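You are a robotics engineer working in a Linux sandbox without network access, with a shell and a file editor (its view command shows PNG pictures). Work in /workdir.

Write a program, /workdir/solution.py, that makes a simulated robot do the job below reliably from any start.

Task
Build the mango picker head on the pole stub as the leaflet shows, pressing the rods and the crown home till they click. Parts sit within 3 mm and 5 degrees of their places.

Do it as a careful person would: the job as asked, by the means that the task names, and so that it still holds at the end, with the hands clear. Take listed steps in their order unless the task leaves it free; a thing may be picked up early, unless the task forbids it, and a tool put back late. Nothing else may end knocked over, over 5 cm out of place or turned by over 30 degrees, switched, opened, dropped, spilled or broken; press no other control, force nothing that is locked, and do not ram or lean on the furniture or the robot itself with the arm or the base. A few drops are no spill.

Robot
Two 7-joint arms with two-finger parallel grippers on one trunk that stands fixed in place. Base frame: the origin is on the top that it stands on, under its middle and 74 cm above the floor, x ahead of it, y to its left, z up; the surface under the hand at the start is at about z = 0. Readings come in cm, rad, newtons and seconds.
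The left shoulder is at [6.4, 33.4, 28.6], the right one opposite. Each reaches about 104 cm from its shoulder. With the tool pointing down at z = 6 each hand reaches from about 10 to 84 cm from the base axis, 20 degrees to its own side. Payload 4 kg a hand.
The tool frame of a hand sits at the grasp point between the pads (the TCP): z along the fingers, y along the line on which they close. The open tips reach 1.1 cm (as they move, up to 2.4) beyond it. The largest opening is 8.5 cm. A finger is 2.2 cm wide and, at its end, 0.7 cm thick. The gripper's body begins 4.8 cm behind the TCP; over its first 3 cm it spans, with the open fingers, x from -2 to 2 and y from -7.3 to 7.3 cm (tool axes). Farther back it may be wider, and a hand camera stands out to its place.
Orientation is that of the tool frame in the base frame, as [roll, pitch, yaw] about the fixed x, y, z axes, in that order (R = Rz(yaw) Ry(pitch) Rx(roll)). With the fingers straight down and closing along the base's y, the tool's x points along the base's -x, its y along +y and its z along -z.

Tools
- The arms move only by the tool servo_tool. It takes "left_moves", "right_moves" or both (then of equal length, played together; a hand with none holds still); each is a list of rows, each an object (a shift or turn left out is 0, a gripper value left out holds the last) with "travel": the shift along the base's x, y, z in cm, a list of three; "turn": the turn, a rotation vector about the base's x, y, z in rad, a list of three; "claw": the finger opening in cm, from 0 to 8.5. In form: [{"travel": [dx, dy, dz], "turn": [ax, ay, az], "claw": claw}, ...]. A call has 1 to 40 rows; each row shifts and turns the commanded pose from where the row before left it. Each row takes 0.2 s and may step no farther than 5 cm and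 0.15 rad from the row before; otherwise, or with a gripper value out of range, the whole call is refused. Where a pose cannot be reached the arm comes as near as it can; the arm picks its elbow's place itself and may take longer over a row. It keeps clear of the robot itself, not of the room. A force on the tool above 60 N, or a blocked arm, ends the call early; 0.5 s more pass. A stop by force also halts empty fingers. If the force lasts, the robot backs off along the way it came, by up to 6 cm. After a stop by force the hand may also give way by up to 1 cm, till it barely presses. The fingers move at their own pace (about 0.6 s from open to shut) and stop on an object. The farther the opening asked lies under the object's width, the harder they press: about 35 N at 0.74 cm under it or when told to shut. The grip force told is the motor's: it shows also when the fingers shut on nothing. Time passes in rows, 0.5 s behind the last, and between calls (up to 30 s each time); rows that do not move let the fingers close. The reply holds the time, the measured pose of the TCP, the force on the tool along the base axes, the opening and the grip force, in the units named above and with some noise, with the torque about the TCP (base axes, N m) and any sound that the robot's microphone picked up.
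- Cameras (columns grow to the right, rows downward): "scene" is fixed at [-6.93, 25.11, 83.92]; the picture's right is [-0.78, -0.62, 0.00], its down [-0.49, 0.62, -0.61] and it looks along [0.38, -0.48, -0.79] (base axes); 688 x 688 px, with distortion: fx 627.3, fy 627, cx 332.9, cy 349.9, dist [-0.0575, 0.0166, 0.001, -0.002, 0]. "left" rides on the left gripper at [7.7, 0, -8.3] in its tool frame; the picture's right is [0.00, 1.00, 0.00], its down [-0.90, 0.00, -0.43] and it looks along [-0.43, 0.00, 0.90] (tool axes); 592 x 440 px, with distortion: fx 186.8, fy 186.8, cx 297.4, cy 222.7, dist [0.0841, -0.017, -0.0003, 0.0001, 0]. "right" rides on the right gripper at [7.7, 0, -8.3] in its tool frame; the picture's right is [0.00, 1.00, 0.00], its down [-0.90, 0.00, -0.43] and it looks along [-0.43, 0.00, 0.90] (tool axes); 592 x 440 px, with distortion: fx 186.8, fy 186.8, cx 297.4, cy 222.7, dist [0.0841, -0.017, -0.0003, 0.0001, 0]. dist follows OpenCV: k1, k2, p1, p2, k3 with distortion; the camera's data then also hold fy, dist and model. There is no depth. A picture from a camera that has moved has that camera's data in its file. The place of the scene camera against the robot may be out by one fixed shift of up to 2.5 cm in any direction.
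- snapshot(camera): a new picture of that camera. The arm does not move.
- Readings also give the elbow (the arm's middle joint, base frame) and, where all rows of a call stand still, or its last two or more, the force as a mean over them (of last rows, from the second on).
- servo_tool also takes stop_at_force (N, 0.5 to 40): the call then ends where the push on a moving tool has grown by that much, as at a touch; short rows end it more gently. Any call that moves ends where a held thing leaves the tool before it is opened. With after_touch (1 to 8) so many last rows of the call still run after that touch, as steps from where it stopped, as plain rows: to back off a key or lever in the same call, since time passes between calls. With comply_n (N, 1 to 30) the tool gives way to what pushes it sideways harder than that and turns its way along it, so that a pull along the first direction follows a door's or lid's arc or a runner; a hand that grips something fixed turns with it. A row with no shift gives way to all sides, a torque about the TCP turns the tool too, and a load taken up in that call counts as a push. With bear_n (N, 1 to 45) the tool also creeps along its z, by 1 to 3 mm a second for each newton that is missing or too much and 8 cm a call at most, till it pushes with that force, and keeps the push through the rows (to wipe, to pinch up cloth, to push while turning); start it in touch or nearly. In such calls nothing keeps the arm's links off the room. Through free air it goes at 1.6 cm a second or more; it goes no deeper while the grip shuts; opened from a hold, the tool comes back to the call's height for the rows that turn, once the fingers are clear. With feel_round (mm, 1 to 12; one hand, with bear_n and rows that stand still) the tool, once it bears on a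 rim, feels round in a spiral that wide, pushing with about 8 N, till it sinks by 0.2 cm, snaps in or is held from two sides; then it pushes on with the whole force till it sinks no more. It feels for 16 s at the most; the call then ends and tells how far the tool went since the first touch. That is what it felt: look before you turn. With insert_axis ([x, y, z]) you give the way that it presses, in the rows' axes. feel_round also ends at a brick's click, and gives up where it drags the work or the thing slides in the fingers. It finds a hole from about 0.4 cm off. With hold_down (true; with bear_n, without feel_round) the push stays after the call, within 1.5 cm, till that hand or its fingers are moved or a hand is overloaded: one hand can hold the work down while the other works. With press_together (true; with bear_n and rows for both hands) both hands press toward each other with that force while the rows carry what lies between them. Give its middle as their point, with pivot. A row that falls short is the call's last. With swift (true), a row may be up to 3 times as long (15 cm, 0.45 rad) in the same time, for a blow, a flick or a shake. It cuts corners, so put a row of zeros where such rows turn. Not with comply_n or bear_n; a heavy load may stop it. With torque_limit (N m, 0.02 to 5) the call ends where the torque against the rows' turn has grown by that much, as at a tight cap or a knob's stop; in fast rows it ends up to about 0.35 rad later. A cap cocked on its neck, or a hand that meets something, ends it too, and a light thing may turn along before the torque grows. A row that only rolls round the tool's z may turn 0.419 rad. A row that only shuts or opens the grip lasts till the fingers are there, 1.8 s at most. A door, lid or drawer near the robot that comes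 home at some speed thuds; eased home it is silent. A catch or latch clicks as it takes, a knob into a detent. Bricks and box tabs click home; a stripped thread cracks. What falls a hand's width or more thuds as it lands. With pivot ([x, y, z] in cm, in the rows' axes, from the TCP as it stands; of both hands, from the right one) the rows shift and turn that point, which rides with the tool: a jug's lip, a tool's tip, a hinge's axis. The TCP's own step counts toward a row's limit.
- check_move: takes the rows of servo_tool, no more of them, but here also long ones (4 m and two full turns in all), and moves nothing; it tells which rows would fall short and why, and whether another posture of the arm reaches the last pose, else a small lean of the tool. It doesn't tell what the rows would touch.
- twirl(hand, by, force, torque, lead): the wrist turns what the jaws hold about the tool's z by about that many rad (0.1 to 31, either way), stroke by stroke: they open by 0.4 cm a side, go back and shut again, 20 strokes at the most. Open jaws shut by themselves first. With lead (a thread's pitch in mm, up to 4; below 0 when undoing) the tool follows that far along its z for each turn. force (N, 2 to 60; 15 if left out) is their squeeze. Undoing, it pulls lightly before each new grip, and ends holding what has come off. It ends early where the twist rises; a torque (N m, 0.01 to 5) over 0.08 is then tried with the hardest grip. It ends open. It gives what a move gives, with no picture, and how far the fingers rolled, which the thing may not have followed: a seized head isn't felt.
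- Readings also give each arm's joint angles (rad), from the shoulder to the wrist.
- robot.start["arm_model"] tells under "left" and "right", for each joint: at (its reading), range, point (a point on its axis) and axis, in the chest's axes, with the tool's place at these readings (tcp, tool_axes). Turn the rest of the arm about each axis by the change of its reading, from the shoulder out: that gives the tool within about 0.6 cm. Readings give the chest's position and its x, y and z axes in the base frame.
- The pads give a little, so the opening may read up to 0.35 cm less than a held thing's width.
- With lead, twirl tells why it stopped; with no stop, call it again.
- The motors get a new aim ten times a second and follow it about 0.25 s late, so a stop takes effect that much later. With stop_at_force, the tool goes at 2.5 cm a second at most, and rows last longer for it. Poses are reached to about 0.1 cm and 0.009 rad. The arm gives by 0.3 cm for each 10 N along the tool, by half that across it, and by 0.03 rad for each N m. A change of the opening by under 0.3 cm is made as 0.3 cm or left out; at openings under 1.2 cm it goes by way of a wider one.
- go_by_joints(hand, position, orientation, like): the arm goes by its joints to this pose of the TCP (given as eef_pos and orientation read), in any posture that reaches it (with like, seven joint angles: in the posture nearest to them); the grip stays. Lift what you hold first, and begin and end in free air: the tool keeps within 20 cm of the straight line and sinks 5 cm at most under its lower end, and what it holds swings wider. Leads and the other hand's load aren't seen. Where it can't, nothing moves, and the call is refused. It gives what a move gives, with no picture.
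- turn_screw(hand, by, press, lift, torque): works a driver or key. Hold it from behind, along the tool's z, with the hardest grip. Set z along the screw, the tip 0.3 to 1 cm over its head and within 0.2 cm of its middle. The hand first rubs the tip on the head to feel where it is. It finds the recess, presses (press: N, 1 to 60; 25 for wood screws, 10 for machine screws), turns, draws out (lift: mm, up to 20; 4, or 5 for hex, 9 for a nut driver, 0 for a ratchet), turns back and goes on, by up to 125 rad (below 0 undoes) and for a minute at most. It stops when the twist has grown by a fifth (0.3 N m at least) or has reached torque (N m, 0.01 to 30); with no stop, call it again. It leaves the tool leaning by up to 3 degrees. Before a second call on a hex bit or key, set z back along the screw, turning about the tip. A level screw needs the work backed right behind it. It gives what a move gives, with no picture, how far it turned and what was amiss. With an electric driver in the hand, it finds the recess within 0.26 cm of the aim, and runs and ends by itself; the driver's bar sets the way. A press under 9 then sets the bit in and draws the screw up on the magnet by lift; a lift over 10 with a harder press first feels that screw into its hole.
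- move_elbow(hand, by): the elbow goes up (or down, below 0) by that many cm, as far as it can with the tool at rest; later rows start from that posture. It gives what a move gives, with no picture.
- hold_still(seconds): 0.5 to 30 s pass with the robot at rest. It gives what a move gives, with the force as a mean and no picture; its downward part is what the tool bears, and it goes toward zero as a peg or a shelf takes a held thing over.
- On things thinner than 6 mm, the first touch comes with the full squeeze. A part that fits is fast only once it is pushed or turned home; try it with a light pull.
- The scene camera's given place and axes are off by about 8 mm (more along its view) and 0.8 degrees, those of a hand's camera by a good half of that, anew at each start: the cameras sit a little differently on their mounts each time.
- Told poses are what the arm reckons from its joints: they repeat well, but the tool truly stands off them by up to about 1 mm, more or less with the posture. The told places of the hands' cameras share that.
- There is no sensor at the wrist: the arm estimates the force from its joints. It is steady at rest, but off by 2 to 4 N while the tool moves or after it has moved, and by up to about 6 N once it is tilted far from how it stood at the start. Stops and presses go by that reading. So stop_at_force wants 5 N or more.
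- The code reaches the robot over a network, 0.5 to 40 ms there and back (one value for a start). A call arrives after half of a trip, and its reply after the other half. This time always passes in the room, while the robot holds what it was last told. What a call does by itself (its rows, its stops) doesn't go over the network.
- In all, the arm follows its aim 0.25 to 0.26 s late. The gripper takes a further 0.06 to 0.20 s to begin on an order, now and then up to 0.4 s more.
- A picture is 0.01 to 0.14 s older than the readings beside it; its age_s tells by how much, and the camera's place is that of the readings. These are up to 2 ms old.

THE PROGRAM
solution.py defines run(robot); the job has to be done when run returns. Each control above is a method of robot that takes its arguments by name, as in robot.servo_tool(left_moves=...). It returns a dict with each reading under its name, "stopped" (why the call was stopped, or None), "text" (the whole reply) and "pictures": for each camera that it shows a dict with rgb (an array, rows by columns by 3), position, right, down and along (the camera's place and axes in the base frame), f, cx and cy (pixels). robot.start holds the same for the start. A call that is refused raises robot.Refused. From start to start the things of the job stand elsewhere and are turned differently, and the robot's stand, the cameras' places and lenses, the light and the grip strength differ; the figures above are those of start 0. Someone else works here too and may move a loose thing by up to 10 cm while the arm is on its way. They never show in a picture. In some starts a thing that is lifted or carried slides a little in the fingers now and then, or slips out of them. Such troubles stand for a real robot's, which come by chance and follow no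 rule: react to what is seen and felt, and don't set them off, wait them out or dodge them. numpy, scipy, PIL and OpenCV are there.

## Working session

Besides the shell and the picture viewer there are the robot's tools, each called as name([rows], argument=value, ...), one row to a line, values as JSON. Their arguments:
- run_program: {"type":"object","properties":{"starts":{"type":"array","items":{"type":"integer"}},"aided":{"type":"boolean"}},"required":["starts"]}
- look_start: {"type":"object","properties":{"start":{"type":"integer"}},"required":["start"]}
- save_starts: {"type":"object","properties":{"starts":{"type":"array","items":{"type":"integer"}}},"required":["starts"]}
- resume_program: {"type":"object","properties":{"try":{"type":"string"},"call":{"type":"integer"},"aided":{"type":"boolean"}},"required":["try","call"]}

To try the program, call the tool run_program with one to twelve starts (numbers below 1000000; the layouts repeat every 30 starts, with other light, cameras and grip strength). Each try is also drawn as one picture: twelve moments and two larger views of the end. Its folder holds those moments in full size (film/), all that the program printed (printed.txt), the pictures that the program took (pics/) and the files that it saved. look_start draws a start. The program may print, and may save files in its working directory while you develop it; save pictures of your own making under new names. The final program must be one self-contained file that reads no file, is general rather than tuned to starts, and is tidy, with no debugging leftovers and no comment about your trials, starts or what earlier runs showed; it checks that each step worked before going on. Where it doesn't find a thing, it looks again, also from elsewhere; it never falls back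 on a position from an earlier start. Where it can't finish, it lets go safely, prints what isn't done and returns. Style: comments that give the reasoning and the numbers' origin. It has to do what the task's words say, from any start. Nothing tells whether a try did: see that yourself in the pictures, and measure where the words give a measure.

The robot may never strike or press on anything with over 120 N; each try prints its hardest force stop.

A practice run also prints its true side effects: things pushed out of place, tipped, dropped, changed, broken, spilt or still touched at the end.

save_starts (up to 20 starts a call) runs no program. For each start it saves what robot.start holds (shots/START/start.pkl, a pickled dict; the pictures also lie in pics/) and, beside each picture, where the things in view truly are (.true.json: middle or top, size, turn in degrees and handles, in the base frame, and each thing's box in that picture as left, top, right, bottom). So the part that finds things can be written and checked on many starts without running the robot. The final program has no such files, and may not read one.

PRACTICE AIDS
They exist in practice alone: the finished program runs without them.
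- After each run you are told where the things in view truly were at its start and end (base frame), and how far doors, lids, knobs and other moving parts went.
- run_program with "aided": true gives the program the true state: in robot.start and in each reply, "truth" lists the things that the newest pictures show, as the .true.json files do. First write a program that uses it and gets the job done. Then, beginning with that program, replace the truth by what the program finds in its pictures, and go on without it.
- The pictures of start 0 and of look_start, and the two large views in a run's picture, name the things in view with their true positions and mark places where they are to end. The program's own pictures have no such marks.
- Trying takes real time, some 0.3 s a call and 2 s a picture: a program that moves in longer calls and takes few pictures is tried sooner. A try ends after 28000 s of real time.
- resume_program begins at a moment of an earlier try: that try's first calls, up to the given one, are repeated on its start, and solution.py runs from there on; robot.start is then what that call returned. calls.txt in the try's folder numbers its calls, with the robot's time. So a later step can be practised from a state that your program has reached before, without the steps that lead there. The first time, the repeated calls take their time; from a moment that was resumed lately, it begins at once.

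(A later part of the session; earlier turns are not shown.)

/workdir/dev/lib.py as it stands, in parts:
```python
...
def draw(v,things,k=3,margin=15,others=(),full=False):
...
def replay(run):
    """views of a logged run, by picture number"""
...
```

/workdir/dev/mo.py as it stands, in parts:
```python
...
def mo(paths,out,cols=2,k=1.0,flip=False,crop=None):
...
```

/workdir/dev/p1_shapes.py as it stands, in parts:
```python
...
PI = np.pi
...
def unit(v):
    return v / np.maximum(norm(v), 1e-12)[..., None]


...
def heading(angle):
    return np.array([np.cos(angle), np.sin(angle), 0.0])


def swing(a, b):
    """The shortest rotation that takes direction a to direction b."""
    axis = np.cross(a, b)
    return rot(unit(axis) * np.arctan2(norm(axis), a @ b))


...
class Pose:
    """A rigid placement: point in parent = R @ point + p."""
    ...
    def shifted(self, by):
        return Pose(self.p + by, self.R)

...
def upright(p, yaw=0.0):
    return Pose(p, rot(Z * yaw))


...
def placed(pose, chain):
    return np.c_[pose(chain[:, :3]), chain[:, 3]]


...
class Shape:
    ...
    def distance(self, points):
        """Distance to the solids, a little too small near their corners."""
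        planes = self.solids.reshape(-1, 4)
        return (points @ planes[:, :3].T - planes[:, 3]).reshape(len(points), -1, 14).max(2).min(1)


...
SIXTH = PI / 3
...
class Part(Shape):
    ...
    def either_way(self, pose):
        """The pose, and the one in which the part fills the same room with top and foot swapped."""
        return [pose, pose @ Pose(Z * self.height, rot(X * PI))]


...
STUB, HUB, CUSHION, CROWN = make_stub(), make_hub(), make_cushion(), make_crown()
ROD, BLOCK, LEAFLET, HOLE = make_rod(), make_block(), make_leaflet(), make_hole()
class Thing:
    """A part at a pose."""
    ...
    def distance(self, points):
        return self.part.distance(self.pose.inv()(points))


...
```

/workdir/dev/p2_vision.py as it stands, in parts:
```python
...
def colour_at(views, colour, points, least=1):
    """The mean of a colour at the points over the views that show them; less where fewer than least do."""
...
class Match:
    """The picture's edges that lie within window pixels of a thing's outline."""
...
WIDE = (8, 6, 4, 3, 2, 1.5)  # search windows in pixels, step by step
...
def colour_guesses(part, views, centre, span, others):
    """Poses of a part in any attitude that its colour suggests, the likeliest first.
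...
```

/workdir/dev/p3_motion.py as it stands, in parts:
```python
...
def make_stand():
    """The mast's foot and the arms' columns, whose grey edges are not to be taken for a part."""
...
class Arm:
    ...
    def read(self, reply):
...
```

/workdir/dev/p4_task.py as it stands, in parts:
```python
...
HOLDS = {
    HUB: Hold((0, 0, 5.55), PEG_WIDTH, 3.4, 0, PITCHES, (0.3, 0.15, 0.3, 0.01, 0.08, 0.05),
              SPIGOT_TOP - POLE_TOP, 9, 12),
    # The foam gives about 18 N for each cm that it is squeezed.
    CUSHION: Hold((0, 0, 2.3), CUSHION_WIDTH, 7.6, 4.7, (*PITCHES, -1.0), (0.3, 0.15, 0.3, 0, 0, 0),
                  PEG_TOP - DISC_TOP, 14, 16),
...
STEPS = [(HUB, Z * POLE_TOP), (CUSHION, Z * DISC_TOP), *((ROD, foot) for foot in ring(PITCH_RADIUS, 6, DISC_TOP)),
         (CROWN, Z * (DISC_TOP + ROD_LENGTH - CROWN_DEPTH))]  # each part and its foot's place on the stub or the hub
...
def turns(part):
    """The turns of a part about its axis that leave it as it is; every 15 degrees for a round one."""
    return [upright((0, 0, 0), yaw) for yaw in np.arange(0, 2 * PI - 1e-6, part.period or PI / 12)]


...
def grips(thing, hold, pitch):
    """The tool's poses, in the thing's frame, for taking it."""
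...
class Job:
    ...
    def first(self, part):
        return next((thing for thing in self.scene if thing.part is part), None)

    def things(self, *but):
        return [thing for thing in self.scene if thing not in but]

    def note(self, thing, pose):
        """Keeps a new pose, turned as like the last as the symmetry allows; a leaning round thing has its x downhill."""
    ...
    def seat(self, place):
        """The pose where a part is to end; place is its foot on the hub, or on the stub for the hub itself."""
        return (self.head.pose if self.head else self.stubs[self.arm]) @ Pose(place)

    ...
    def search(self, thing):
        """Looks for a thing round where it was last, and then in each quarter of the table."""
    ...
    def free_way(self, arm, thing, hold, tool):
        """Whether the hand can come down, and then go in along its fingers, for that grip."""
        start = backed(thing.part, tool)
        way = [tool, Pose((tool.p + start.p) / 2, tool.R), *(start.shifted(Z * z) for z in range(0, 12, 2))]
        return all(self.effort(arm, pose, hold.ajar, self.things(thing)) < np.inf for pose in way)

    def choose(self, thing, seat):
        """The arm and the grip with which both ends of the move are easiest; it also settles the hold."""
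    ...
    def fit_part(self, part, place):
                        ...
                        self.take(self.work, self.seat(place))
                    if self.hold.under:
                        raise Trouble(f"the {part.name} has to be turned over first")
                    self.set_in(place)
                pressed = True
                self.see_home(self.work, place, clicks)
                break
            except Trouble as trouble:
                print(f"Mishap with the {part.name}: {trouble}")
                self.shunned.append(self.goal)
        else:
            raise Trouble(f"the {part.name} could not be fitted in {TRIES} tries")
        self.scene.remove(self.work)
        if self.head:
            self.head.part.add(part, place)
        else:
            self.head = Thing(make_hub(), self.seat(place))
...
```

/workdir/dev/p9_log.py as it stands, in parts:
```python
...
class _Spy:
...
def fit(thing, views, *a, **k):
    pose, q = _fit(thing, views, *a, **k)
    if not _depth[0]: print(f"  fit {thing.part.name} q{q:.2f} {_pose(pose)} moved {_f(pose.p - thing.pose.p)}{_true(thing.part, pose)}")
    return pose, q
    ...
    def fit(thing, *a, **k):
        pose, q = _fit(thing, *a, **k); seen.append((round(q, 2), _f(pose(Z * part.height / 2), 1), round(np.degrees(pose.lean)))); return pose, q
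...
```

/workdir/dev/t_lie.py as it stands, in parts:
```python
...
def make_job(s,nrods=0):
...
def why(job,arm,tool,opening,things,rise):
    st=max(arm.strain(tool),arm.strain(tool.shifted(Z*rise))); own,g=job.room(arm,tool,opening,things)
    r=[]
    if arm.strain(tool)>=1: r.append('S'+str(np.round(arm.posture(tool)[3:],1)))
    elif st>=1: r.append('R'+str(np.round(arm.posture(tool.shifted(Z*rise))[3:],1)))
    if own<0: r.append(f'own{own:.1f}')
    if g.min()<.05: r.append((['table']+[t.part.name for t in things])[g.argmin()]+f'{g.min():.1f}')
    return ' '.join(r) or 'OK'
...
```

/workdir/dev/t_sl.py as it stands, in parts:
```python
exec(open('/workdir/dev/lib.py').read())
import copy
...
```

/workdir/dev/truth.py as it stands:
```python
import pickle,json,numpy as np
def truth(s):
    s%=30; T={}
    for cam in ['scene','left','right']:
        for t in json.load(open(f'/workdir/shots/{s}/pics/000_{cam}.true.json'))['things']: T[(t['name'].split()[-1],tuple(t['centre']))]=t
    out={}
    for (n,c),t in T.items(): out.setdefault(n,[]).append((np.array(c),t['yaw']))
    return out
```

```bash
cd /workdir/dev; export OMP_NUM_THREADS=1; grep -n "PIC\|fallen hub\|fit hub" ../runs/031_start3/log.txt | sed -n 1,40p | cut -c1-110; grep -B3 "fit hub q0.00" ../runs/031_start18/log.txt | cut -c1-80; cat mo.py; sed -n 150,397p p1_shapes.py
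```

```text
7:  PIC 1 #6 right w 8.53 mount [0.0, 0.0, 0.0, 0.0, 0.0, 0.0] tool [36.0, -16.04, 40.02] [-2.2243, 2.2181, 0.
9:  PIC 2 #8 right w 8.53 mount [0.0, 0.0, 0.0, 0.0, 0.0, 0.0] tool [35.98, 4.02, 39.92] [2.2161, -2.2232, 0.0
14:  PIC 3 #10 right w 8.53 mount [0.0, 0.0, 0.0, 0.0, 0.0, 0.0] tool [21.97, 1.92, 24.94] [-2.9275, 1.1355, -
18:  PIC 4 #12 right w 8.53 mount [-0.0121, 0.2614, -1.4261, -0.0015, -0.0001, -0.0] tool [19.21, -0.43, 15.97
22:  PIC 5 #14 right w 8.53 mount [0.0319, 0.5108, -1.3311, -0.0005, -0.0004, 0.0006] tool [23.69, -5.07, 22.9
26:  PIC 6 #16 right w 8.53 mount [-0.0858, 0.5019, -1.4753, -0.0036, 0.0003, -0.0006] tool [27.11, -0.86, 15.
32:  PIC 7 #20 left w 8.53 mount [0.0, 0.0, 0.0, 0.0, 0.0, 0.0] tool [35.97, 15.98, 39.97] [2.2232, 2.2192, 0.
35:  PIC 8 #22 left w 8.53 mount [0.0, 0.0, 0.0, 0.0, 0.0, 0.0] tool [21.76, -1.95, 25.05] [-2.9303, -1.1265, 
39:  PIC 9 #24 left w 8.53 mount [0.0169, -0.0918, 0.6165, -0.0009, 0.0044, 0.0021] tool [19.02, 0.47, 15.99] 
43:  PIC 10 #26 left w 8.53 mount [0.2209, 0.2441, 0.8778, -0.0011, 0.0073, 0.0024] tool [23.54, 5.05, 23.07] 
47:  PIC 11 #28 left w 8.53 mount [0.34, 0.1844, 0.8233, -0.0061, 0.0043, 0.0054] tool [26.9, 0.91, 15.99] [0.
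60:  PIC 12 #31 left w 3.35 mount [0.3331, 0.1009, 0.8459, -0.0078, 0.0059, 0.0026] tool [32.67, 11.21, 10.86]
63:  fit hub q0.61 [32.58, 11.09, 0.0] yaw 39.3 lean 0.0 moved [-0.09, -0.09, 0.0] | err [-0.02, -0.11, 0.0] d
65:  PIC 13 #33 left w 3.35 mount [0.3331, 0.1009, 0.8459, -0.0078, 0.0059, 0.0026] tool [32.59, 11.16, 10.9] 
68:  fit hub q0.64 [32.55, 11.06, 0.0] yaw 39.5 lean 0.0 moved [-0.03, -0.02, 0.0] | err [-0.05, -0.14, 0.0] d
83:  PIC 14 #42 left w 2.99 mount [0.3331, 0.1009, 0.8459, -0.0078, 0.0059, 0.0026] tool [32.61, 10.67, 31.98]
85:  PIC 15 #44 left w 2.99 mount [0.3331, 0.1009, 0.8459, -0.0078, 0.0059, 0.0026] tool [34.51, 7.85, 31.96] 
87:  PIC 16 #46 left w 2.99 mount [0.3331, 0.1009, 0.8459, -0.0078, 0.0059, 0.0026] tool [31.75, 3.05, 31.98] 
89:  PIC 17 #48 left w 2.99 mount [0.3331, 0.1009, 0.8459, -0.0078, 0.0059, 0.0026] tool [26.53, 5.0, 31.98] [
94:  fallen hub in 4 24.4s: [32.86, 13.36, 6.79] yaw -154.2 lean 143.9 | err [0.63, 0.7, 1.06] dyaw 28.8 tilt 
103:  PIC 18 #51 left w 5.4 mount [0.3331, 0.1009, 0.8459, -0.0078, 0.0059, 0.0026] tool [32.12, 11.12, 12.04]
107:  fit hub q0.18 [33.03, 13.38, 6.79] yaw 26.4 lean 143.9 moved [0.18, 0.02, 0.0] | err [0.83, 0.7, 1.06] d
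111:  PIC 19 #54 left w 5.4 mount [0.3331, 0.1009, 0.8459, -0.0078, 0.0059, 0.0026] tool [33.69, 15.87, 31.93]
113:  PIC 20 #56 left w 5.4 mount [0.3331, 0.1009, 0.8459, -0.0078, 0.0059, 0.0026] tool [35.82, 13.31, 31.94]
115:  PIC 21 #58 left w 5.4 mount [0.3331, 0.1009, 0.8459, -0.0078, 0.0059, 0.0026] tool [33.75, 8.17, 31.86] 
117:  PIC 22 #60 left w 5.4 mount [0.3331, 0.1009, 0.8459, -0.0078, 0.0059, 0.0026] tool [28.41, 9.36, 31.92] 
121:  fallen hub in 4 21.9s: [32.9, 13.37, 6.79] yaw -25.7 lean 142.9 | err [0.63, 0.69, 1.09] dyaw -22.7 tilt
129:  PIC 23 #63 left w 5.4 mount [0.3331, 0.1009, 0.8459, -0.0078, 0.0059, 0.0026] tool [31.53, 11.66, 11.89]
133:  fit hub q0.20 [32.95, 13.37, 6.79] yaw 36.2 lean 142.9 moved [0.06, -0.0, 0.0] | err [0.74, 0.64, 1.09] 
137:  PIC 24 #66 left w 5.4 mount [0.3331, 0.1009, 0.8459, -0.0078, 0.0059, 0.0026] tool [33.62, 15.84, 31.94]
140:  PIC 25 #69 left w 5.4 mount [0.3331, 0.1009, 0.8459, -0.0078, 0.0059, 0.0026] tool [35.83, 13.34, 32.09]
142:  PIC 26 #71 left w 5.4 mount [0.3331, 0.1009, 0.8459, -0.0078, 0.0059, 0.0026] tool [33.71, 8.22, 32.1] [
144:  PIC 27 #73 left w 5.4 mount [0.3331, 0.1009, 0.8459, -0.0078, 0.0059, 0.0026] tool [28.28, 9.4, 32.1] [-
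148:  fallen hub in 4 17.3s: [32.88, 13.4, 6.93] yaw 77.6 lean 143.8 | err [0.68, 0.72, 1.21] dyaw 20.6 tilt 4
156:  PIC 28 #76 left w 5.4 mount [0.3331, 0.1009, 0.8459, -0.0078, 0.0059, 0.0026] tool [31.66, 11.48, 12.19]
160:  fit hub q0.20 [32.9, 13.34, 6.93] yaw 17.9 lean 143.8 moved [0.02, -0.06, 0.0] | err [0.71, 0.65, 1.21] 
164:  PIC 29 #79 left w 5.4 mount [0.3331, 0.1009, 0.8459, -0.0078, 0.0059, 0.0026] tool [33.62, 15.91, 32.1] 
166:  PIC 30 #81 left w 5.4 mount [0.3331, 0.1009, 0.8459, -0.0078, 0.0059, 0.0026] tool [35.85, 13.34, 32.14]
168:  PIC 31 #83 left w 5.4 mount [0.3331, 0.1009, 0.8459, -0.0078, 0.0059, 0.0026] tool [33.72, 8.18, 32.06] 
170:  PIC 32 #85 left w 5.4 mount [0.3331, 0.1009, 0.8459, -0.0078, 0.0059, 0.0026] tool [28.38, 9.41, 32.08] 
   #160 t455 r servo 1  p[34.43, -15.45, 15.59] F[-1.0, 1.1, -1.5] w5.33/21.3 el
  PIC 43 #161 right w 5.33 mount [0.0329, 0.2221, -0.1961, 0.0021, 0.0034, 0.012
  fit cushion q0.71 [34.06, -15.27, 13.2] yaw -30.0 lean 0.1 moved [0.13, -0.26,
  fit hub q0.00 [33.86, -15.05, 5.01] yaw 90.0 lean 0.0 moved [0.0, 0.0, 0.0] | 
--
   #163 t458 r servo 4  p[34.24, -15.22, 15.27] F[0.4, 1.8, 1.4] w5.33/21.9 el[3
  PIC 44 #164 right w 5.33 mount [0.0329, 0.2221, -0.1961, 0.0021, 0.0034, 0.012
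  fit cushion q0.77 [33.94, -15.08, 13.05] yaw -30.0 lean 0.2 moved [0.08, -0.04
  fit hub q0.00 [33.86, -15.05, 5.01] yaw 90.0 lean 0.0 moved [0.0, 0.0, 0.0] | 
import sys, cv2, numpy as np
from PIL import Image
def mo(paths,out,cols=2,k=1.0,flip=False,crop=None):
    ims=[]
    for p in paths:
        im=np.array(Image.open(p).convert('RGB')) if isinstance(p,str) else p
        if crop: im=im[crop[1]:crop[3],crop[0]:crop[2]]
        if flip: im=im[::-1,::-1]
        ims.append(cv2.resize(np.ascontiguousarray(im),None,fx=k,fy=k,interpolation=cv2.INTER_CUBIC if k>=1 else cv2.INTER_AREA))
    h=max(i.shape[0] for i in ims); w=max(i.shape[1] for i in ims)
    ims=[np.pad(i,((0,h-i.shape[0]),(0,w-i.shape[1]),(0,0))) for i in ims]
    while len(ims)%cols: ims.append(ims[0]*0)
    Image.fromarray(np.vstack([np.hstack(ims[i:i+cols]) for i in range(0,len(ims),cols)])).save(out)
import pickle
def pk(p):
    r=pickle.load(open(p,'rb')); return list(r['pictures'].values())[0]['rgb']
        self._edge(a + (np.arange(count)[:, None] + 0.5) / count * (b - a), np.tile(unit(b - a), (count, 1)))

    def circle(self, centre, radius, count, axis=Z):
        out = ring(1, count, first=PI / count) @ swing(Z, axis).T
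        self._edge(np.array(centre) + radius * out, np.cross(axis, out))

    def cylinder(self, a, b, radius, stations=0, rims=(0, 0)):
        a, b = np.array(a, float), np.array(b, float)
        axis = unit(b - a)
        for k in range(stations):
            self.flanks = np.vstack([self.flanks, np.r_[a + (k + 0.5) / stations * (b - a), axis, radius]])
        for centre, count in zip((a, b), rims):
            if count:
                self.circle(centre, radius, count, axis)
        out = ring(1, 12) @ swing(Z, axis).T  # an inscribed 12-gon never hides its own rims
        self.solid(np.r_[out, [axis, -axis]], np.r_[out @ a + radius * np.cos(PI / 12), axis @ b, -axis @ a])

    def prism(self, outline, z0, z1, foot=0, top=0, upright_edges=0):
        """outline runs anticlockwise; the counts are samples on each edge."""
        normals, offsets = [Z, -Z], [z1, -z0]
        for a, b in zip(outline, np.roll(outline, -1, 0)):
            normals.append(unit(np.cross(b - a, Z)))
            offsets.append(normals[-1] @ a)
            for start, end, count in ((a + z0 * Z, b + z0 * Z, foot), (a + z1 * Z, b + z1 * Z, top),
                                      (a + z0 * Z, a + z1 * Z, upright_edges)):
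                if count:
                    self.line(start, end, count)
        self.solid(normals, offsets)

    def add(self, other, offset):
        """Takes in another shape, shifted by offset."""
        self._edge(other.points + offset, other.tangents)
        self.flanks = np.vstack([self.flanks, other.flanks + np.r_[offset, np.zeros(4)]])
        solids = other.solids.copy()
        solids[..., 3] += solids[..., :3] @ offset
        self.solids = np.concatenate([self.solids, solids])

    def outline(self, eye):
        """Edge samples and their directions; cylinder flanks depend on the eye's place."""
        centre, axis, radius = self.flanks[:, :3], self.flanks[:, 3:6], self.flanks[:, 6:]
        to_eye = eye - centre
        to_eye -= axis * (to_eye * axis).sum(1, keepdims=True)
        k = np.minimum(radius / np.maximum(norm(to_eye), 1e-6)[:, None], 1)
        across = np.cross(axis, unit(to_eye)) * np.sqrt(1 - k * k) * radius
        centre = centre + unit(to_eye) * k * radius
        return (np.vstack([self.points, centre + across, centre - across]),
                np.vstack([self.tangents, axis, axis]))

    def hides(self, points, eye):
        """Which lines of sight from the eye to the points pass through a solid."""
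        normals, offsets = self.solids[..., :3], self.solids[..., 3] - 0.03
        near = (points @ normals.reshape(-1, 3).T).reshape(len(points), *offsets.shape) - offsets
        far = normals @ eye - offsets
        cross = near / np.where(near == far, 1e-9, near - far)
        enter = np.where(near > 0, np.where(far > 0, 2, cross), 0).max(2)
        leave = np.where((far > 0) & (near <= 0), cross, 1).min(2)
        return (enter < leave).any(1)

    def distance(self, points):
        """Distance to the solids, a little too small near their corners."""
        planes = self.solids.reshape(-1, 4)
        return (points @ planes[:, :3].T - planes[:, 3]).reshape(len(points), -1, 14).max(2).min(1)


# ------------------------------------------------------------------- parts
# Sizes were measured by fitting these outlines to close pictures from many
# sides. Each part's origin is the middle of its foot.

PITCH_RADIUS = 4.8  # circle of the six sockets, on hub and crown alike
SIXTH = PI / 3
POLE_TOP = 5.0  # the hub's sleeve comes to rest here
SPIGOT_TOP = 7.7
SLEEVE_WIDTH = 3.5
DISC_TOP = 4.0  # on the hub; cushion and rods come to rest here
SOCKET_TOP = 5.4
PEG_TOP = 6.0
PEG_WIDTH = 1.8
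CUSHION_WIDTH = 5.8
CUSHION_HEIGHT = 3.1
ROD_WIDTH = 0.8
ROD_LENGTH = 11.0
CROWN_DEPTH = 1.2  # how far the rods reach into the crown
BLOCK_TOP = 3.4
BLOCK_HOLES = grid((-5, 0, 5), (-2.75, 2.75), (0.8,))  # where the rods' feet stand


class Part(Shape):
    """A shape with what the search needs to know of it.

    probes: (colour, points, weight); a positive weight wants that colour at
    the points, a negative one wants it absent. period: the turn about its z
    after which it looks the same, 0 if it is round.
    """

    def __init__(self, name, period, radius, height):
        super().__init__()
        self.name, self.period, self.radius, self.height = name, period, radius, height
        self.probes = []

    @property
    def balls(self):
        """The part as rows of x, y, z and radius, to keep it clear of others while it is carried."""
        return np.r_[np.c_[self.points, np.zeros(len(self.points))][::4], self.flanks[:, [0, 1, 2, 6]]]

    def either_way(self, pose):
        """The pose, and the one in which the part fills the same room with top and foot swapped."""
        return [pose, pose @ Pose(Z * self.height, rot(X * PI))]


def make_stub():
    part = Part("pole stub", PI, 1.6, SPIGOT_TOP)
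    part.prism(corners(5, 4), 0, 0.56, foot=10, top=10)
    for screw in corners(3.8, 2.8, 0.7):
        part.circle(screw, 0.4, 10)
    part.cylinder((0, 0, 0.56), (0, 0, POLE_TOP), 1.6, 6, (20, 20))
    # The spigot's flats face along the plate's long side, as the hub's sockets do.
    part.prism(ring(0.95, 6, first=PI / 6), POLE_TOP, 7.45, top=3, upright_edges=4)
    part.prism(ring(0.78, 6, first=PI / 6), 7.45, SPIGOT_TOP, top=3)
    part.probes = [("grey", border(4.2, 3.2, 0.5), 1.3), ("grey", border(6.2, 5.2), -1),
                   ("grey", grid((0,), (0,), (1, 2, 3, 4)), -0.5)]
    return part


def make_hub():
    part = Part("hub", SIXTH, 5.8, PEG_TOP)
    part.cylinder((0, 0, 0), (0, 0, 3.4), SLEEVE_WIDTH / 2, 4, (20, 0))
    part.cylinder((0, 0, 3.4), (0, 0, 3.8), 5.8)
    for a, b in zip(ring(1, 6, first=PI / 6), ring(1, 6, first=PI / 2)):  # the hex hole in the sleeve
        part.line(a, b, 4)
    part.circle((0, 0, 3.95), 5.82, 72)
    for socket in ring(PITCH_RADIUS, 6):
        part.cylinder(socket + DISC_TOP * Z, socket + SOCKET_TOP * Z, 0.89, 3, (12, 16))
        part.circle(socket + 5.38 * Z, 0.42, 12)
    part.cylinder((0, 0, DISC_TOP), (0, 0, 5.82), PEG_WIDTH / 2, 3, (12, 16))
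    part.probes = [("red", np.r_[ring(5.2, 12, 4), ring(2.5, 6, 4)], 1), ("red", ring(7, 16, 4), -1),
                   ("grey", ring(7.5, 16, 4), -0.5)]
    return part


def make_cushion(width=CUSHION_WIDTH):
    """The foam cushion; in a grip it is squashed to that width along its y."""
    part = Part("cushion", 0, CUSHION_WIDTH / 2, CUSHION_HEIGHT)
    part.cylinder((0, 0, 0), (0, 0, 2.76), part.radius, 5 if width == CUSHION_WIDTH else 0, (40, 48))
    part.cylinder((0, 0, 2.76), (0, 0, CUSHION_HEIGHT), 2.6)
    part.points[:, 1] *= width / CUSHION_WIDTH
    part.solids[..., 1] /= width / CUSHION_WIDTH
    part.probes = [("dark", np.r_[ring(2.3, 10, 3), ring(1, 4, 3), ring(2.3, 6, 1)], 1),
                   ("grey", ring(4.6, 16, 2), -1)]
    return part


def make_hole():
    """The rim of the blind hole in the cushion's underside."""
    part = Part("hole", 0, PEG_WIDTH / 2, 0)
    part.circle((0, 0, 0), part.radius, 24)
    return part


def make_crown():
    part = Part("crown", SIXTH, 5.75, 6.9)
    for radius, z in itertools.product((4.48, 5.11), (0.3, 1.8)):
        part.circle((0, 0, z), radius, 54)
    for a, b in zip(ring(1, 18), ring(1, 18, first=PI / 9)):
        part.prism(np.array([5.11 * a, 5.11 * b, 4.55 * b, 4.55 * a]), 0.3, 1.8)
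    inside = [ring(PITCH_RADIUS, 18, 1)]
    for out in ring(1, 6):
        part.cylinder(PITCH_RADIUS * out, PITCH_RADIUS * out + 1.8 * Z, 0.93, 2, (12, 14))
        # Each finger rises straight and then bends inward in two pieces.
        knots = [r * out + z * Z for r, z in ((4.8, 1.8), (4.8, 4.13), (4.23, 5.79), (3.31, 6.63))]
        for k in range(3):
            part.cylinder(knots[k], knots[k + 1], 0.36, 3, (0, 10 if k == 2 else 0))
        inside.append(knots[1:3])
    part.probes = [("yellow", np.vstack(inside), 1.2), ("yellow", np.r_[ring(1.5, 6, 1), ring(7.5, 12, 1)], -0.7),
                   ("red", ring(3, 6, 1), -0.5), ("grey", np.r_[ring(1.5, 6, 1), ring(7, 12, 1)], -0.5)]
    return part


def make_rod():
    part = Part("rod", 0, ROD_WIDTH / 2, ROD_LENGTH)
    part.cylinder((0, 0, 0.08), (0, 0, ROD_LENGTH - 0.08), part.radius, 24, (12, 12))
    part.probes = [("steel", grid((0,), (0,), np.arange(0.25, ROD_LENGTH, 0.5)), 1)]
    return part


def make_block():
    part = Part("rod block", PI, 7.8, BLOCK_TOP)
    part.prism(corners(7.8, 5.2), 0, BLOCK_TOP, foot=8, top=20, upright_edges=3)
    for hole in BLOCK_HOLES:
        part.circle((*hole[:2], BLOCK_TOP), 0.48, 8)
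    top = np.r_[border(7.0, 4.4, BLOCK_TOP, 6), grid((-2.5, 2.5), (-2, 0, 2), (BLOCK_TOP,))]
    part.probes = [("pale", top, 1.2), ("pale", border(8.8, 6.2, BLOCK_TOP, 6), -1)]
    return part


def make_leaflet():
    """A card 42 wide that leans back by 30 degrees, on a foot 19.3 deep."""
    part = Part("leaflet", 2 * PI, 21, 26.5)
    up, out = np.array([0, 0.5, 0.866]), np.array([0, -0.866, 0.5])

    def face(x, s):
        return x * X - 9.65 * Y + s * up

    rim = [face(-21, 0), face(21, 0), face(21, 30.6), face(-21, 30.6)]
    for a, b in zip(rim, np.roll(rim, -1, 0)):
        part.line(a, b, 24)
    part.solid([out, X, -X, Y, Z, -Z], [out @ rim[0], 21, 21, 9.65, 26.5, 0])
    rows = (1.2, 8, 15, 22)
    paper = [face(x, 1.2) for x in range(-16, 17, 4)] + [face(x, s) for x in (-19.8, -10, 0, 10, 19.8) for s in rows]
    beside = [face(x, 0) - 1.5 * Y for x in range(-20, 21, 4)] + [face(x, s) for x in (-23, 23) for s in rows[:2]]
    part.probes = [("paper", np.array(paper), 1), ("paper", np.array(beside), -1)]
    return part


STUB, HUB, CUSHION, CROWN = make_stub(), make_hub(), make_cushion(), make_crown()
ROD, BLOCK, LEAFLET, HOLE = make_rod(), make_block(), make_leaflet(), make_hole()


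class Thing:
    """A part at a pose."""

    def __init__(self, part, pose):
        self.part, self.pose = part, pose

    @property
    def middle(self):
        return self.pose(Z * self.part.height / 2)

    def hides(self, points, eye):
        back = self.pose.inv()
        return self.part.hides(back(points), back(eye))

    def distance(self, points):
        return self.part.distance(self.pose.inv()(points))


def tip_reach(opening):
    """How far the finger tips reach beyond the TCP: 2.4 shut, 1.1 open, on the links' arc."""
    return np.interp(opening, (0, 2, 4, 6, 8.5), (2.4, 2.35, 2.2, 1.85, 1.1))


def gripper_shape(opening):
    """Pads, finger links and body in the tool frame, a little large, to mask them in pictures."""
    shape, tip, half = Shape(), tip_reach(opening), opening / 2
    boxes = ((1.2, half - 0.08, half + 0.85, tip - 4, tip + 0.1), (0.9, half, half + 1.5, tip - 4, tip - 0.4),
             (1.5, half, half + 3.3, tip - 6.5, tip - 3.6), (2.1, 0, max(4, half + 3.3), -9, tip - 5.8))
    for (x, y0, y1, z0, z1), side in itertools.product(boxes, (1, -1)):
        shape.prism(corners(x, (y1 - y0) / 2) + side * (y0 + y1) / 2 * Y, z0, z1)
    return shape
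```

```bash
cd /workdir/dev; export OMP_NUM_THREADS=1; cat > /tmp/v1.py <<'E'
exec(open('/workdir/dev/lib.py').read())
g=replay('031_start3'); h=replay('031_start18')
mo([g(14).rgb,g(16).rgb,g(18).rgb,h(43).rgb],'/tmp/a.png')
vs=[g(n) for n in (14,15,16,17)]
for p in colour_guesses(HUB,vs,np.array([31.,11,0]),25,[]): print(np.round(p(Z*3),1),round(np.degrees(p.lean)),np.round(p.axis,2))
E
python3 /tmp/v1.py
```

```text
[31.2 11.4  1.9] 35 [0.37 0.44 0.81]
[31.7 12.2  3.5] 148 [-0.34 -0.4  -0.85]
[31.5 12.   5. ] 148 [-0.33 -0.42 -0.84]
[30.7 11.1  3.8] 34 [0.37 0.43 0.83]
[32.  11.8  4. ] 137 [-0.62 -0.3  -0.73]
[31.4 10.4  3.3] 45 [0.07 0.7  0.71]
[30.9 11.1  0.8] 20 [-0.15  0.31  0.94]
[31.1 11.2  1.3] 27 [ 0.41 -0.19  0.89]
[30.4 11.2  3.2] 174 [ 0.08  0.06 -0.99]
[30.6 10.8  3.5] 52 [0.59 0.53 0.61]
[30.8 11.3  0.8] 4 [ 0.03 -0.07  1.  ]
[31.  11.5  2.5] 19 [-0.07 -0.31  0.95]
```

View /tmp/a.png

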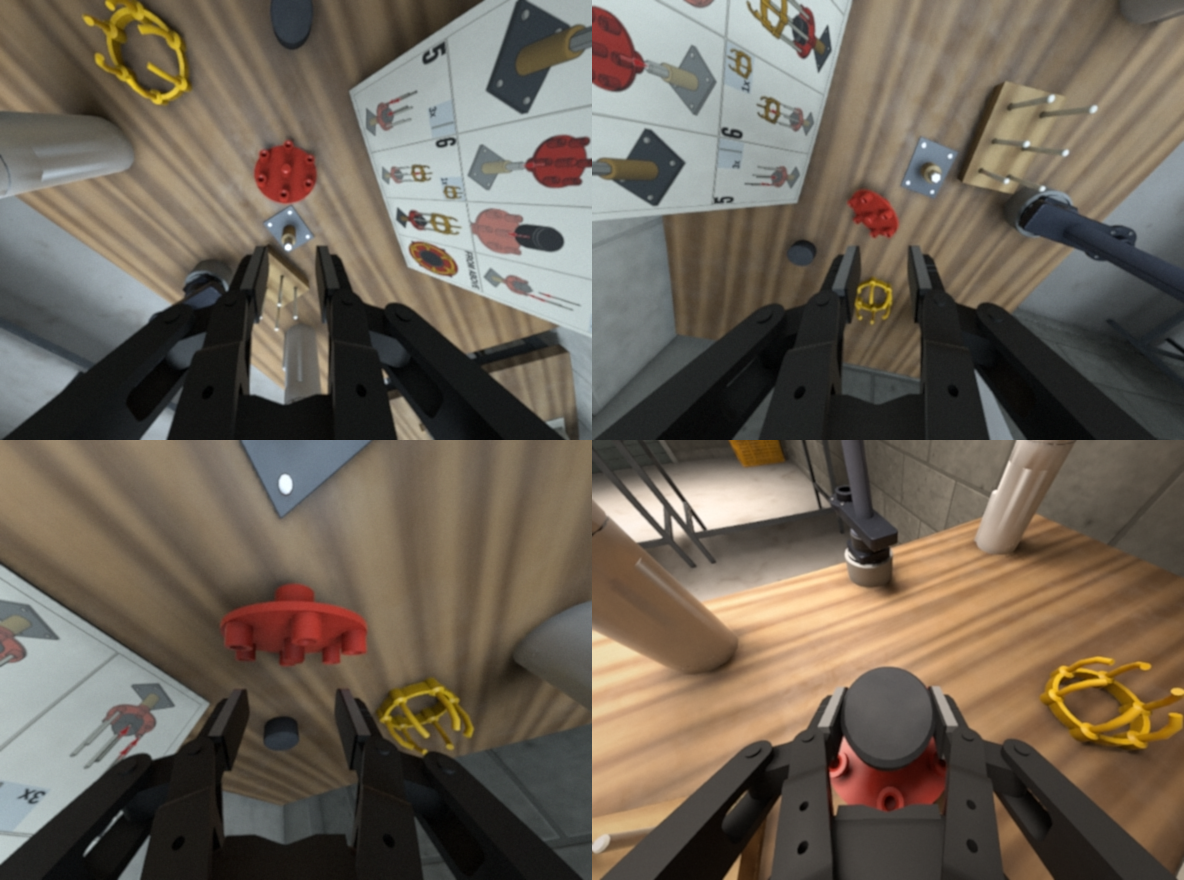

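```bash
cd /workdir/dev; export OMP_NUM_THREADS=1; cat > /tmp/v2.py <<'E'
exec(open('/workdir/dev/lib.py').read())
g=replay('031_start3')
part=HUB
ims=[]
for ns in ((14,15,16,17),(19,20,21,22)):
  vs=[g(n) for n in ns]; res=[]
  for guess in colour_guesses(HUB,vs,np.array([31.,11,0]),25,[]):
    for turn in np.arange(4)*SIXTH/4:
        start=guess@upright((0,0,0),turn)
        pose,q=fit(Thing(part,start),vs,(1,1,1,.2,.2,.2),WIDE,[],axes=start.R)
        ms=[Match(v,Thing(part,pose),1.5) for v in vs]
        col=sum(w*colour_at(vs,c,pose(p),2).mean() for c,p,w in part.probes)
        pts=placed(pose,part.balls)
        res.append((round(q,2),np.round([m.quality for m in ms],2),[len(m.weights) for m in ms],np.round(pose(Z*3),1),round(np.degrees(pose.lean)),round(float(col),2),round((pts[:,2]-pts[:,3]).min(),2),pose))
  res.sort(key=lambda r:-r[0])
  up=[r for r in res if r[4]<90][:4]; dn=[r for r in res if r[4]>90][:2]
  for r in up+dn: print(*r[:-1])
  if not ims: ims=[draw(v,[Thing(part,r[-1])],k=4,margin=6) for r in (up[0],dn[0]) for v in vs]
mo(ims,'/tmp/a.png',cols=4)
E
python3 /tmp/v2.py
```

```text
0.46 [0.51 0.52 0.43 0.36] [336, 336, 335, 339] [31.  11.1  3.1] 38 0.87 -0.71
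0.46 [0.5  0.53 0.43 0.35] [336, 334, 335, 339] [31.  11.1  3.1] 38 0.86 -0.63
0.45 [0.51 0.52 0.43 0.36] [336, 336, 335, 339] [31.  11.1  3.1] 38 0.87 -0.73
0.45 [0.5  0.52 0.44 0.36] [336, 336, 335, 338] [31.  11.1  3.1] 38 0.9 -0.73
0.45 [0.5  0.47 0.47 0.35] [120, 123, 133, 136] [31.7 12.   4.4] 144 0.87 -0.99
0.45 [0.51 0.42 0.51 0.36] [124, 117, 132, 138] [31.7 12.   4.3] 143 0.88 -1.17
0.46 [0.46 0.5  0.49 0.38] [338, 337, 333, 334] [31.  11.1  3. ] 38 0.92 -0.77
0.46 [0.46 0.5  0.48 0.38] [338, 337, 334, 334] [31.  11.1  3. ] 38 0.92 -0.8
0.46 [0.46 0.5  0.48 0.38] [338, 337, 333, 334] [31.  11.1  3. ] 38 0.92 -0.79
0.46 [0.46 0.51 0.49 0.38] [338, 337, 334, 334] [31.  11.1  3. ] 38 0.89 -0.77
0.5 [0.54 0.57 0.45 0.42] [123, 123, 133, 134] [31.7 12.   4.3] 143 0.9 -1.0
0.49 [0.55 0.55 0.44 0.42] [124, 122, 132, 134] [31.7 12.   4.4] 143 0.92 -1.01
```

View /tmp/a.png

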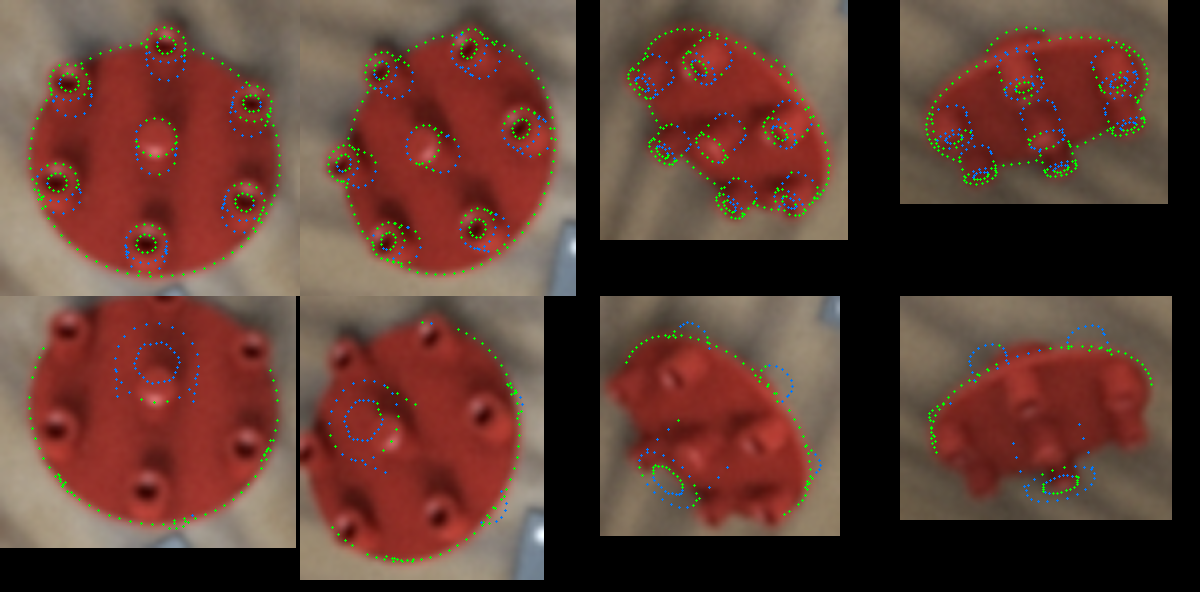

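```bash
cd /workdir/dev; export OMP_NUM_THREADS=1; grep "fallen rod" ../runs/031_start21/log.txt | cut -c1-120 | tail -3; cat > /tmp/v3.py <<'E'
exec(open('/workdir/dev/t_lie.py').read())
job=make_job(21,5)
th=Thing(ROD,None)
import re
l=[x for x in open('/workdir/runs/031_start21/log.txt') if 'fallen rod' in x][-1]
e0=np.array(eval(re.search(r': (\[.*?\])',l)[1])); mid=np.array([43.5,-16.9,.4])
job.note(th,Pose(e0,swing(Z,unit(mid-e0))))
print(th.pose.p,th.pose(Z*11))
hold=HOLDS[ROD]
for pose in ROD.either_way(th.pose):
  for pitch in (0.55,0.75,1.0,1.25,1.5,-0.55,-.75,-1,-1.25,-1.5):
    for g in grips(th,hold,pitch):
      for arm in job.arms:
        ends=[why(job,arm,job.seat(STEPS[7][1])@t@g,1.8,job.things(th),3.4) for t in turns(ROD)]
        w=why(job,arm,pose@g,2.4,job.things(th),13)
        print(np.round(pose.p,1),pitch,arm.side,'|',w,'| free',w=='OK' and job.free_way(arm,th,hold,pose@g),'| seat ok',ends.count('OK'))
E
python3 /tmp/v3.py
```

```text
  fallen rod in 4 10.0s: [39.16, -13.61, 0.4] yaw -37.5 lean 90.0 | err [0.02, 0.04, 0.0] dyaw 0.0 tilt 90 z [-0.1, 0.9]
  fallen rod in 4 4.8s: [47.84, -20.26, 0.4] yaw 94.4 lean 90.0 | err [-0.03, 0.09, 0.0] dyaw -0.0 tilt 90 z [-0.1, 0.9]
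  fallen rod in 4 7.2s: [39.1, -13.6, 0.4] yaw 169.9 lean 90.0 | err [-0.02, 0.08, 0.0] dyaw -0.0 tilt 90 z [-0.1, 0.9]
[ 39.1 -13.6   0.4] [ 47.9 -20.2   0.4]
[ 39.1 -13.6   0.4] 0.55 right | rod block-1.8 | free False | seat ok 9
[ 39.1 -13.6   0.4] 0.55 left | S[ 0.  -0.3  2.5  2.8] rod block-1.8 | free False | seat ok 9
[ 39.1 -13.6   0.4] 0.55 right | rod block-1.6 | free False | seat ok 9
[ 39.1 -13.6   0.4] 0.55 left | S[ 0.  -0.3  2.5  2.8] rod block-1.6 | free False | seat ok 9
[ 39.1 -13.6   0.4] 0.75 right | rod block-1.7 | free False | seat ok 7
[ 39.1 -13.6   0.4] 0.75 left | S[ 0.  -0.2  2.3  2.9] rod block-1.7 | free False | seat ok 6
[ 39.1 -13.6   0.4] 0.75 right | rod block-1.2 | free False | seat ok 7
[ 39.1 -13.6   0.4] 0.75 left | S[ 0.  -0.2  2.3  2.9] rod block-1.2 | free False | seat ok 5
[ 39.1 -13.6   0.4] 1.0 right | rod block-1.4 | free False | seat ok 3
[ 39.1 -13.6   0.4] 1.0 left | S[ 0.  -0.1  2.1  2.9] rod block-1.4 | free False | seat ok 5
[ 39.1 -13.6   0.4] 1.0 right | rod block-1.0 | free False | seat ok 3
[ 39.1 -13.6   0.4] 1.0 left | S[ 0.  -0.1  2.1  2.9] rod block-1.0 | free False | seat ok 6
[ 39.1 -13.6   0.4] 1.25 right | rod block-1.3 | free False | seat ok 1
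[ 39.1 -13.6   0.4] 1.25 left | S[ 0.  -0.1  1.9  2.9] rod block-1.3 | free False | seat ok 5
[ 39.1 -13.6   0.4] 1.25 right | rod block-0.9 | free False | seat ok 0
[ 39.1 -13.6   0.4] 1.25 left | S[ 0.  -0.1  1.9  2.9] rod block-0.9 | free False | seat ok 4
[ 39.1 -13.6   0.4] 1.5 right | rod block-1.4 | free False | seat ok 0
[ 39.1 -13.6   0.4] 1.5 left | S[ 0.8 -0.   1.3  2.9] rod block-1.4 | free False | seat ok 3
[ 39.1 -13.6   0.4] 1.5 right | hub-1.8 | free False | seat ok 0
[ 39.1 -13.6   0.4] 1.5 left | S[ 0.9 -0.   1.2  2.9] hub-1.8 | free False | seat ok 3
[ 39.1 -13.6   0.4] -0.55 right | table-2.3 | free False | seat ok 5
[ 39.1 -13.6   0.4] -0.55 left | S[ 0.  -0.3  2.5 -0.3] table-2.3 | free False | seat ok 9
[ 39.1 -13.6   0.4] -0.55 right | table-2.3 | free False | seat ok 5
[ 39.1 -13.6   0.4] -0.55 left | S[ 0.  -0.3  2.5 -0.3] table-2.3 | free False | seat ok 9
[ 39.1 -13.6   0.4] -0.75 right | rod block-1.7 | free False | seat ok 5
[ 39.1 -13.6   0.4] -0.75 left | S[ 0.  -0.2  2.3 -0.3] rod block-1.7 | free False | seat ok 6
[ 39.1 -13.6   0.4] -0.75 right | rod block-1.2 | free False | seat ok 3
[ 39.1 -13.6   0.4] -0.75 left | S[ 0.  -0.2  2.3 -0.3] rod block-1.2 | free False | seat ok 5
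[ 39.1 -13.6   0.4] -1 right | rod block-1.4 | free False | seat ok 3
[ 39.1 -13.6   0.4] -1 left | S[ 0.  -0.1  2.1 -0.3] rod block-1.4 | free False | seat ok 5
[ 39.1 -13.6   0.4] -1 right | rod block-1.0 | free False | seat ok 3
[ 39.1 -13.6   0.4] -1 left | S[ 0.  -0.1  2.1 -0.3] rod block-1.0 | free False | seat ok 6
[ 39.1 -13.6   0.4] -1.25 right | rod block-1.3 | free False | seat ok 1
[ 39.1 -13.6   0.4] -1.25 left | S[ 0.  -0.1  1.9 -0.2] rod block-1.3 | free False | seat ok 4
[ 39.1 -13.6   0.4] -1.25 right | rod block-0.9 | free False | seat ok 0
[ 39.1 -13.6   0.4] -1.25 left | S[ 0.  -0.1  1.9 -0.3] rod block-0.9 | free False | seat ok 3
[ 39.1 -13.6   0.4] -1.5 right | rod block-1.4 | free False | seat ok 0
[ 39.1 -13.6   0.4] -1.5 left | rod block-1.4 | free False | seat ok 1
[ 39.1 -13.6   0.4] -1.5 right | rod block-0.8 | free False | seat ok 0
[ 39.1 -13.6   0.4] -1.5 left | rod block-0.8 | free False | seat ok 1
[ 47.9 -20.2   0.4] 0.55 right | S[ 2.1  1.3  1.  -3.1] hub-5.5 | free False | seat ok 9
[ 47.9 -20.2   0.4] 0.55 left | S[2.2 2.6 1.1 3.1] hub-5.5 | free False | seat ok 9
[ 47.9 -20.2   0.4] 0.55 right | S[ 2.1  1.3  1.  -3.1] hub-6.1 | free False | seat ok 9
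[ 47.9 -20.2   0.4] 0.55 left | S[2.1 2.6 1.  3.1] hub-6.1 | free False | seat ok 9
[ 47.9 -20.2   0.4] 0.75 right | S[ 2.1  1.3  0.8 -3. ] hub-5.6 | free False | seat ok 7
[ 47.9 -20.2   0.4] 0.75 left | S[ 2.1  2.6  0.7 -3. ] hub-5.6 | free False | seat ok 6
[ 47.9 -20.2   0.4] 0.75 right | S[ 2.2  1.4  0.8 -3. ] hub-5.6 | free False | seat ok 7
[ 47.9 -20.2   0.4] 0.75 left | S[ 2.1  2.6  0.7 -3. ] hub-5.6 | free False | seat ok 5
[ 47.9 -20.2   0.4] 1.0 right | hub-5.8 | free False | seat ok 3
[ 47.9 -20.2   0.4] 1.0 left | hub-5.8 | free False | seat ok 5
[ 47.9 -20.2   0.4] 1.0 right | hub-4.8 | free False | seat ok 3
[ 47.9 -20.2   0.4] 1.0 left | hub-4.8 | free False | seat ok 6
[ 47.9 -20.2   0.4] 1.25 right | hub-5.1 | free False | seat ok 1
[ 47.9 -20.2   0.4] 1.25 left | hub-5.1 | free False | seat ok 5
[ 47.9 -20.2   0.4] 1.25 right | hub-4.9 | free False | seat ok 0
[ 47.9 -20.2   0.4] 1.25 left | hub-4.9 | free False | seat ok 4
[ 47.9 -20.2   0.4] 1.5 right | hub-3.5 | free False | seat ok 0
[ 47.9 -20.2   0.4] 1.5 left | hub-3.5 | free False | seat ok 3
[ 47.9 -20.2   0.4] 1.5 right | hub-3.1 | free False | seat ok 0
[ 47.9 -20.2   0.4] 1.5 left | hub-3.1 | free False | seat ok 3
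[ 47.9 -20.2   0.4] -0.55 right | hub-5.5 | free False | seat ok 5
[ 47.9 -20.2   0.4] -0.55 left | S[ 2.2  2.6  1.1 -0. ] hub-5.5 | free False | seat ok 9
[ 47.9 -20.2   0.4] -0.55 right | hub-6.1 | free False | seat ok 5
[ 47.9 -20.2   0.4] -0.55 left | S[ 2.1  2.6  1.  -0. ] hub-6.1 | free False | seat ok 9
[ 47.9 -20.2   0.4] -0.75 right | hub-5.6 | free False | seat ok 5
[ 47.9 -20.2   0.4] -0.75 left | S[2.1 2.6 0.7 0.1] hub-5.6 | free False | seat ok 6
[ 47.9 -20.2   0.4] -0.75 right | hub-5.6 | free False | seat ok 3
[ 47.9 -20.2   0.4] -0.75 left | S[2.1 2.6 0.7 0.1] hub-5.6 | free False | seat ok 5
[ 47.9 -20.2   0.4] -1 right | hub-5.8 | free False | seat ok 3
[ 47.9 -20.2   0.4] -1 left | hub-5.8 | free False | seat ok 5
[ 47.9 -20.2   0.4] -1 right | hub-4.8 | free False | seat ok 3
[ 47.9 -20.2   0.4] -1 left | hub-4.8 | free False | seat ok 6
[ 47.9 -20.2   0.4] -1.25 right | hub-5.1 | free False | seat ok 1
[ 47.9 -20.2   0.4] -1.25 left | hub-5.1 | free False | seat ok 4
[ 47.9 -20.2   0.4] -1.25 right | hub-4.9 | free False | seat ok 0
[ 47.9 -20.2   0.4] -1.25 left | hub-4.9 | free False | seat ok 3
[ 47.9 -20.2   0.4] -1.5 right | hub-3.5 | free False | seat ok 0
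[ 47.9 -20.2   0.4] -1.5 left | hub-3.5 | free False | seat ok 1
[ 47.9 -20.2   0.4] -1.5 right | hub-3.4 | free False | seat ok 0
[ 47.9 -20.2   0.4] -1.5 left | hub-3.4 | free False | seat ok 1
```

```bash
cd /workdir/dev; export OMP_NUM_THREADS=1; cat > t_rod.py <<'E'
exec(open('/workdir/dev/t_lie.py').read())
rng=np.random.default_rng(int(sys.argv[1])); hold=HOLDS[ROD]
tot=np.zeros(4); n=0
_g=grips
for s in range(int(sys.argv[1]),30,2):
  for rep in range(3):
    k=int(rng.integers(0,6)); job=make_job(s,k)
    if not job: continue
    a,b=job.first(BLOCK).pose.p,job.head.pose.p
    for _ in range(100):
        mid=(a+(b-a)*rng.random())*(1,1,0)+np.r_[rng.normal(0,5,2),.4]; d=heading(rng.uniform(0,2*PI))
        pose=Pose(mid-5.5*d,swing(Z,d)); pts=pose(Z*np.linspace(0,11,12)[:,None])
        if all(t.distance(pts).min()>.4 for t in job.scene+[make_stand()]): break
    th=Thing(ROD,None); job.note(th,pose); seat=job.seat(STEPS[2+k][1]); r=[]
    for shifts in ((0,2),(0,2,4),(0,2,4,5.5)):
        grips=lambda t,h,p:[_g(t,h,p)[0].shifted(-z*Z) for z in shifts]
        if r and r[-1]: r.append(1); continue
        try: job.choose(th,seat); r.append(1)
        except Trouble: r.append(0)
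    any_=r[-1] or any(job.free_way(arm,th,hold,pose@_g(th,hold,p)[0].shifted(-z*Z)) for arm in job.arms for pose in ROD.either_way(th.pose) for p in (1.5,1.25,1.,.75,-1.5,-1.25,-1,-.75) for z in (-1,0,2,4,6,8))
    r.append(int(any_)); tot+=r; n+=1
    if not r[0]: print(s,k,np.round(mid,1),r,flush=True)
print(n,tot)
E
(timeout 550 python3 t_rod.py 0 > /tmp/r0.txt 2>&1 &  timeout 550 python3 t_rod.py 1 > /tmp/r1.txt 2>&1; wait); cat /tmp/r0.txt /tmp/r1.txt
```

```text
0 5 [ 31.4 -20.4   0.4] [0, 0, 0, 0]
0 1 [ 30.7 -17.3   0.4] [0, 0, 1, 1]
2 5 [22.9 -2.8  0.4] [0, 0, 0, 0]
6 1 [39.4 -0.6  0.4] [0, 0, 0, 0]
8 4 [28.  -5.3  0.4] [0, 0, 0, 0]
12 2 [31.  -7.5  0.4] [0, 0, 0, 0]
14 3 [ 27.6 -17.5   0.4] [0, 0, 0, 0]
16 3 [ 28.8 -16.7   0.4] [0, 0, 0, 1]
16 0 [30.  -6.2  0.4] [0, 0, 0, 0]
26 0 [ 42.3 -18.1   0.4] [0, 0, 0, 1]
45 [35. 35. 36. 38.]
3 2 [ 23.9 -11.5   0.4] [0, 0, 0, 1]
5 0 [ 38.6 -12.4   0.4] [0, 0, 0, 1]
5 4 [ 35.  -11.3   0.4] [0, 0, 0, 0]
7 1 [39.3  1.2  0.4] [0, 0, 0, 0]
11 3 [ 21.8 -25.7   0.4] [0, 0, 0, 1]
19 3 [25.3 -3.5  0.4] [0, 0, 0, 0]
19 0 [26.5 -2.4  0.4] [0, 0, 0, 0]
27 0 [ 26.3 -15.9   0.4] [0, 0, 0, 0]
42 [34. 34. 34. 37.]
```

```bash
cd /workdir/runs; for d in $(ls -d 0[12][0-9]_start* 03*_start* | sort); do [ -f $d/log.txt ] || continue; m=$(grep "^Mishap" $d/log.txt | grep -v INJECTED | grep "left the tool" | sed 's/Mishap with the //; s/:.*//' | tr '\n' ' '); [ -n "$m" ] && echo -n "$d: $m| "; done; echo; ls -d 0[123][0-9]_start* | wc -l
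```

```text
016_start17: cushion | 018_start29: hub | 018_start4: hub | 019_start29: cushion | 021_start29: hub cushion cushion | 022_start5: cushion | 023_start5: hub | 025_start139: hub | 026_start139: crown | 026_start140: hub | 026_start143: crown | 026_start145: hub | 026_start146: crown | 029_start5: hub | 030_start14: hub hub | 030_start9: rod | 031_start18: cushion cushion | 031_start2: hub | 
120
```

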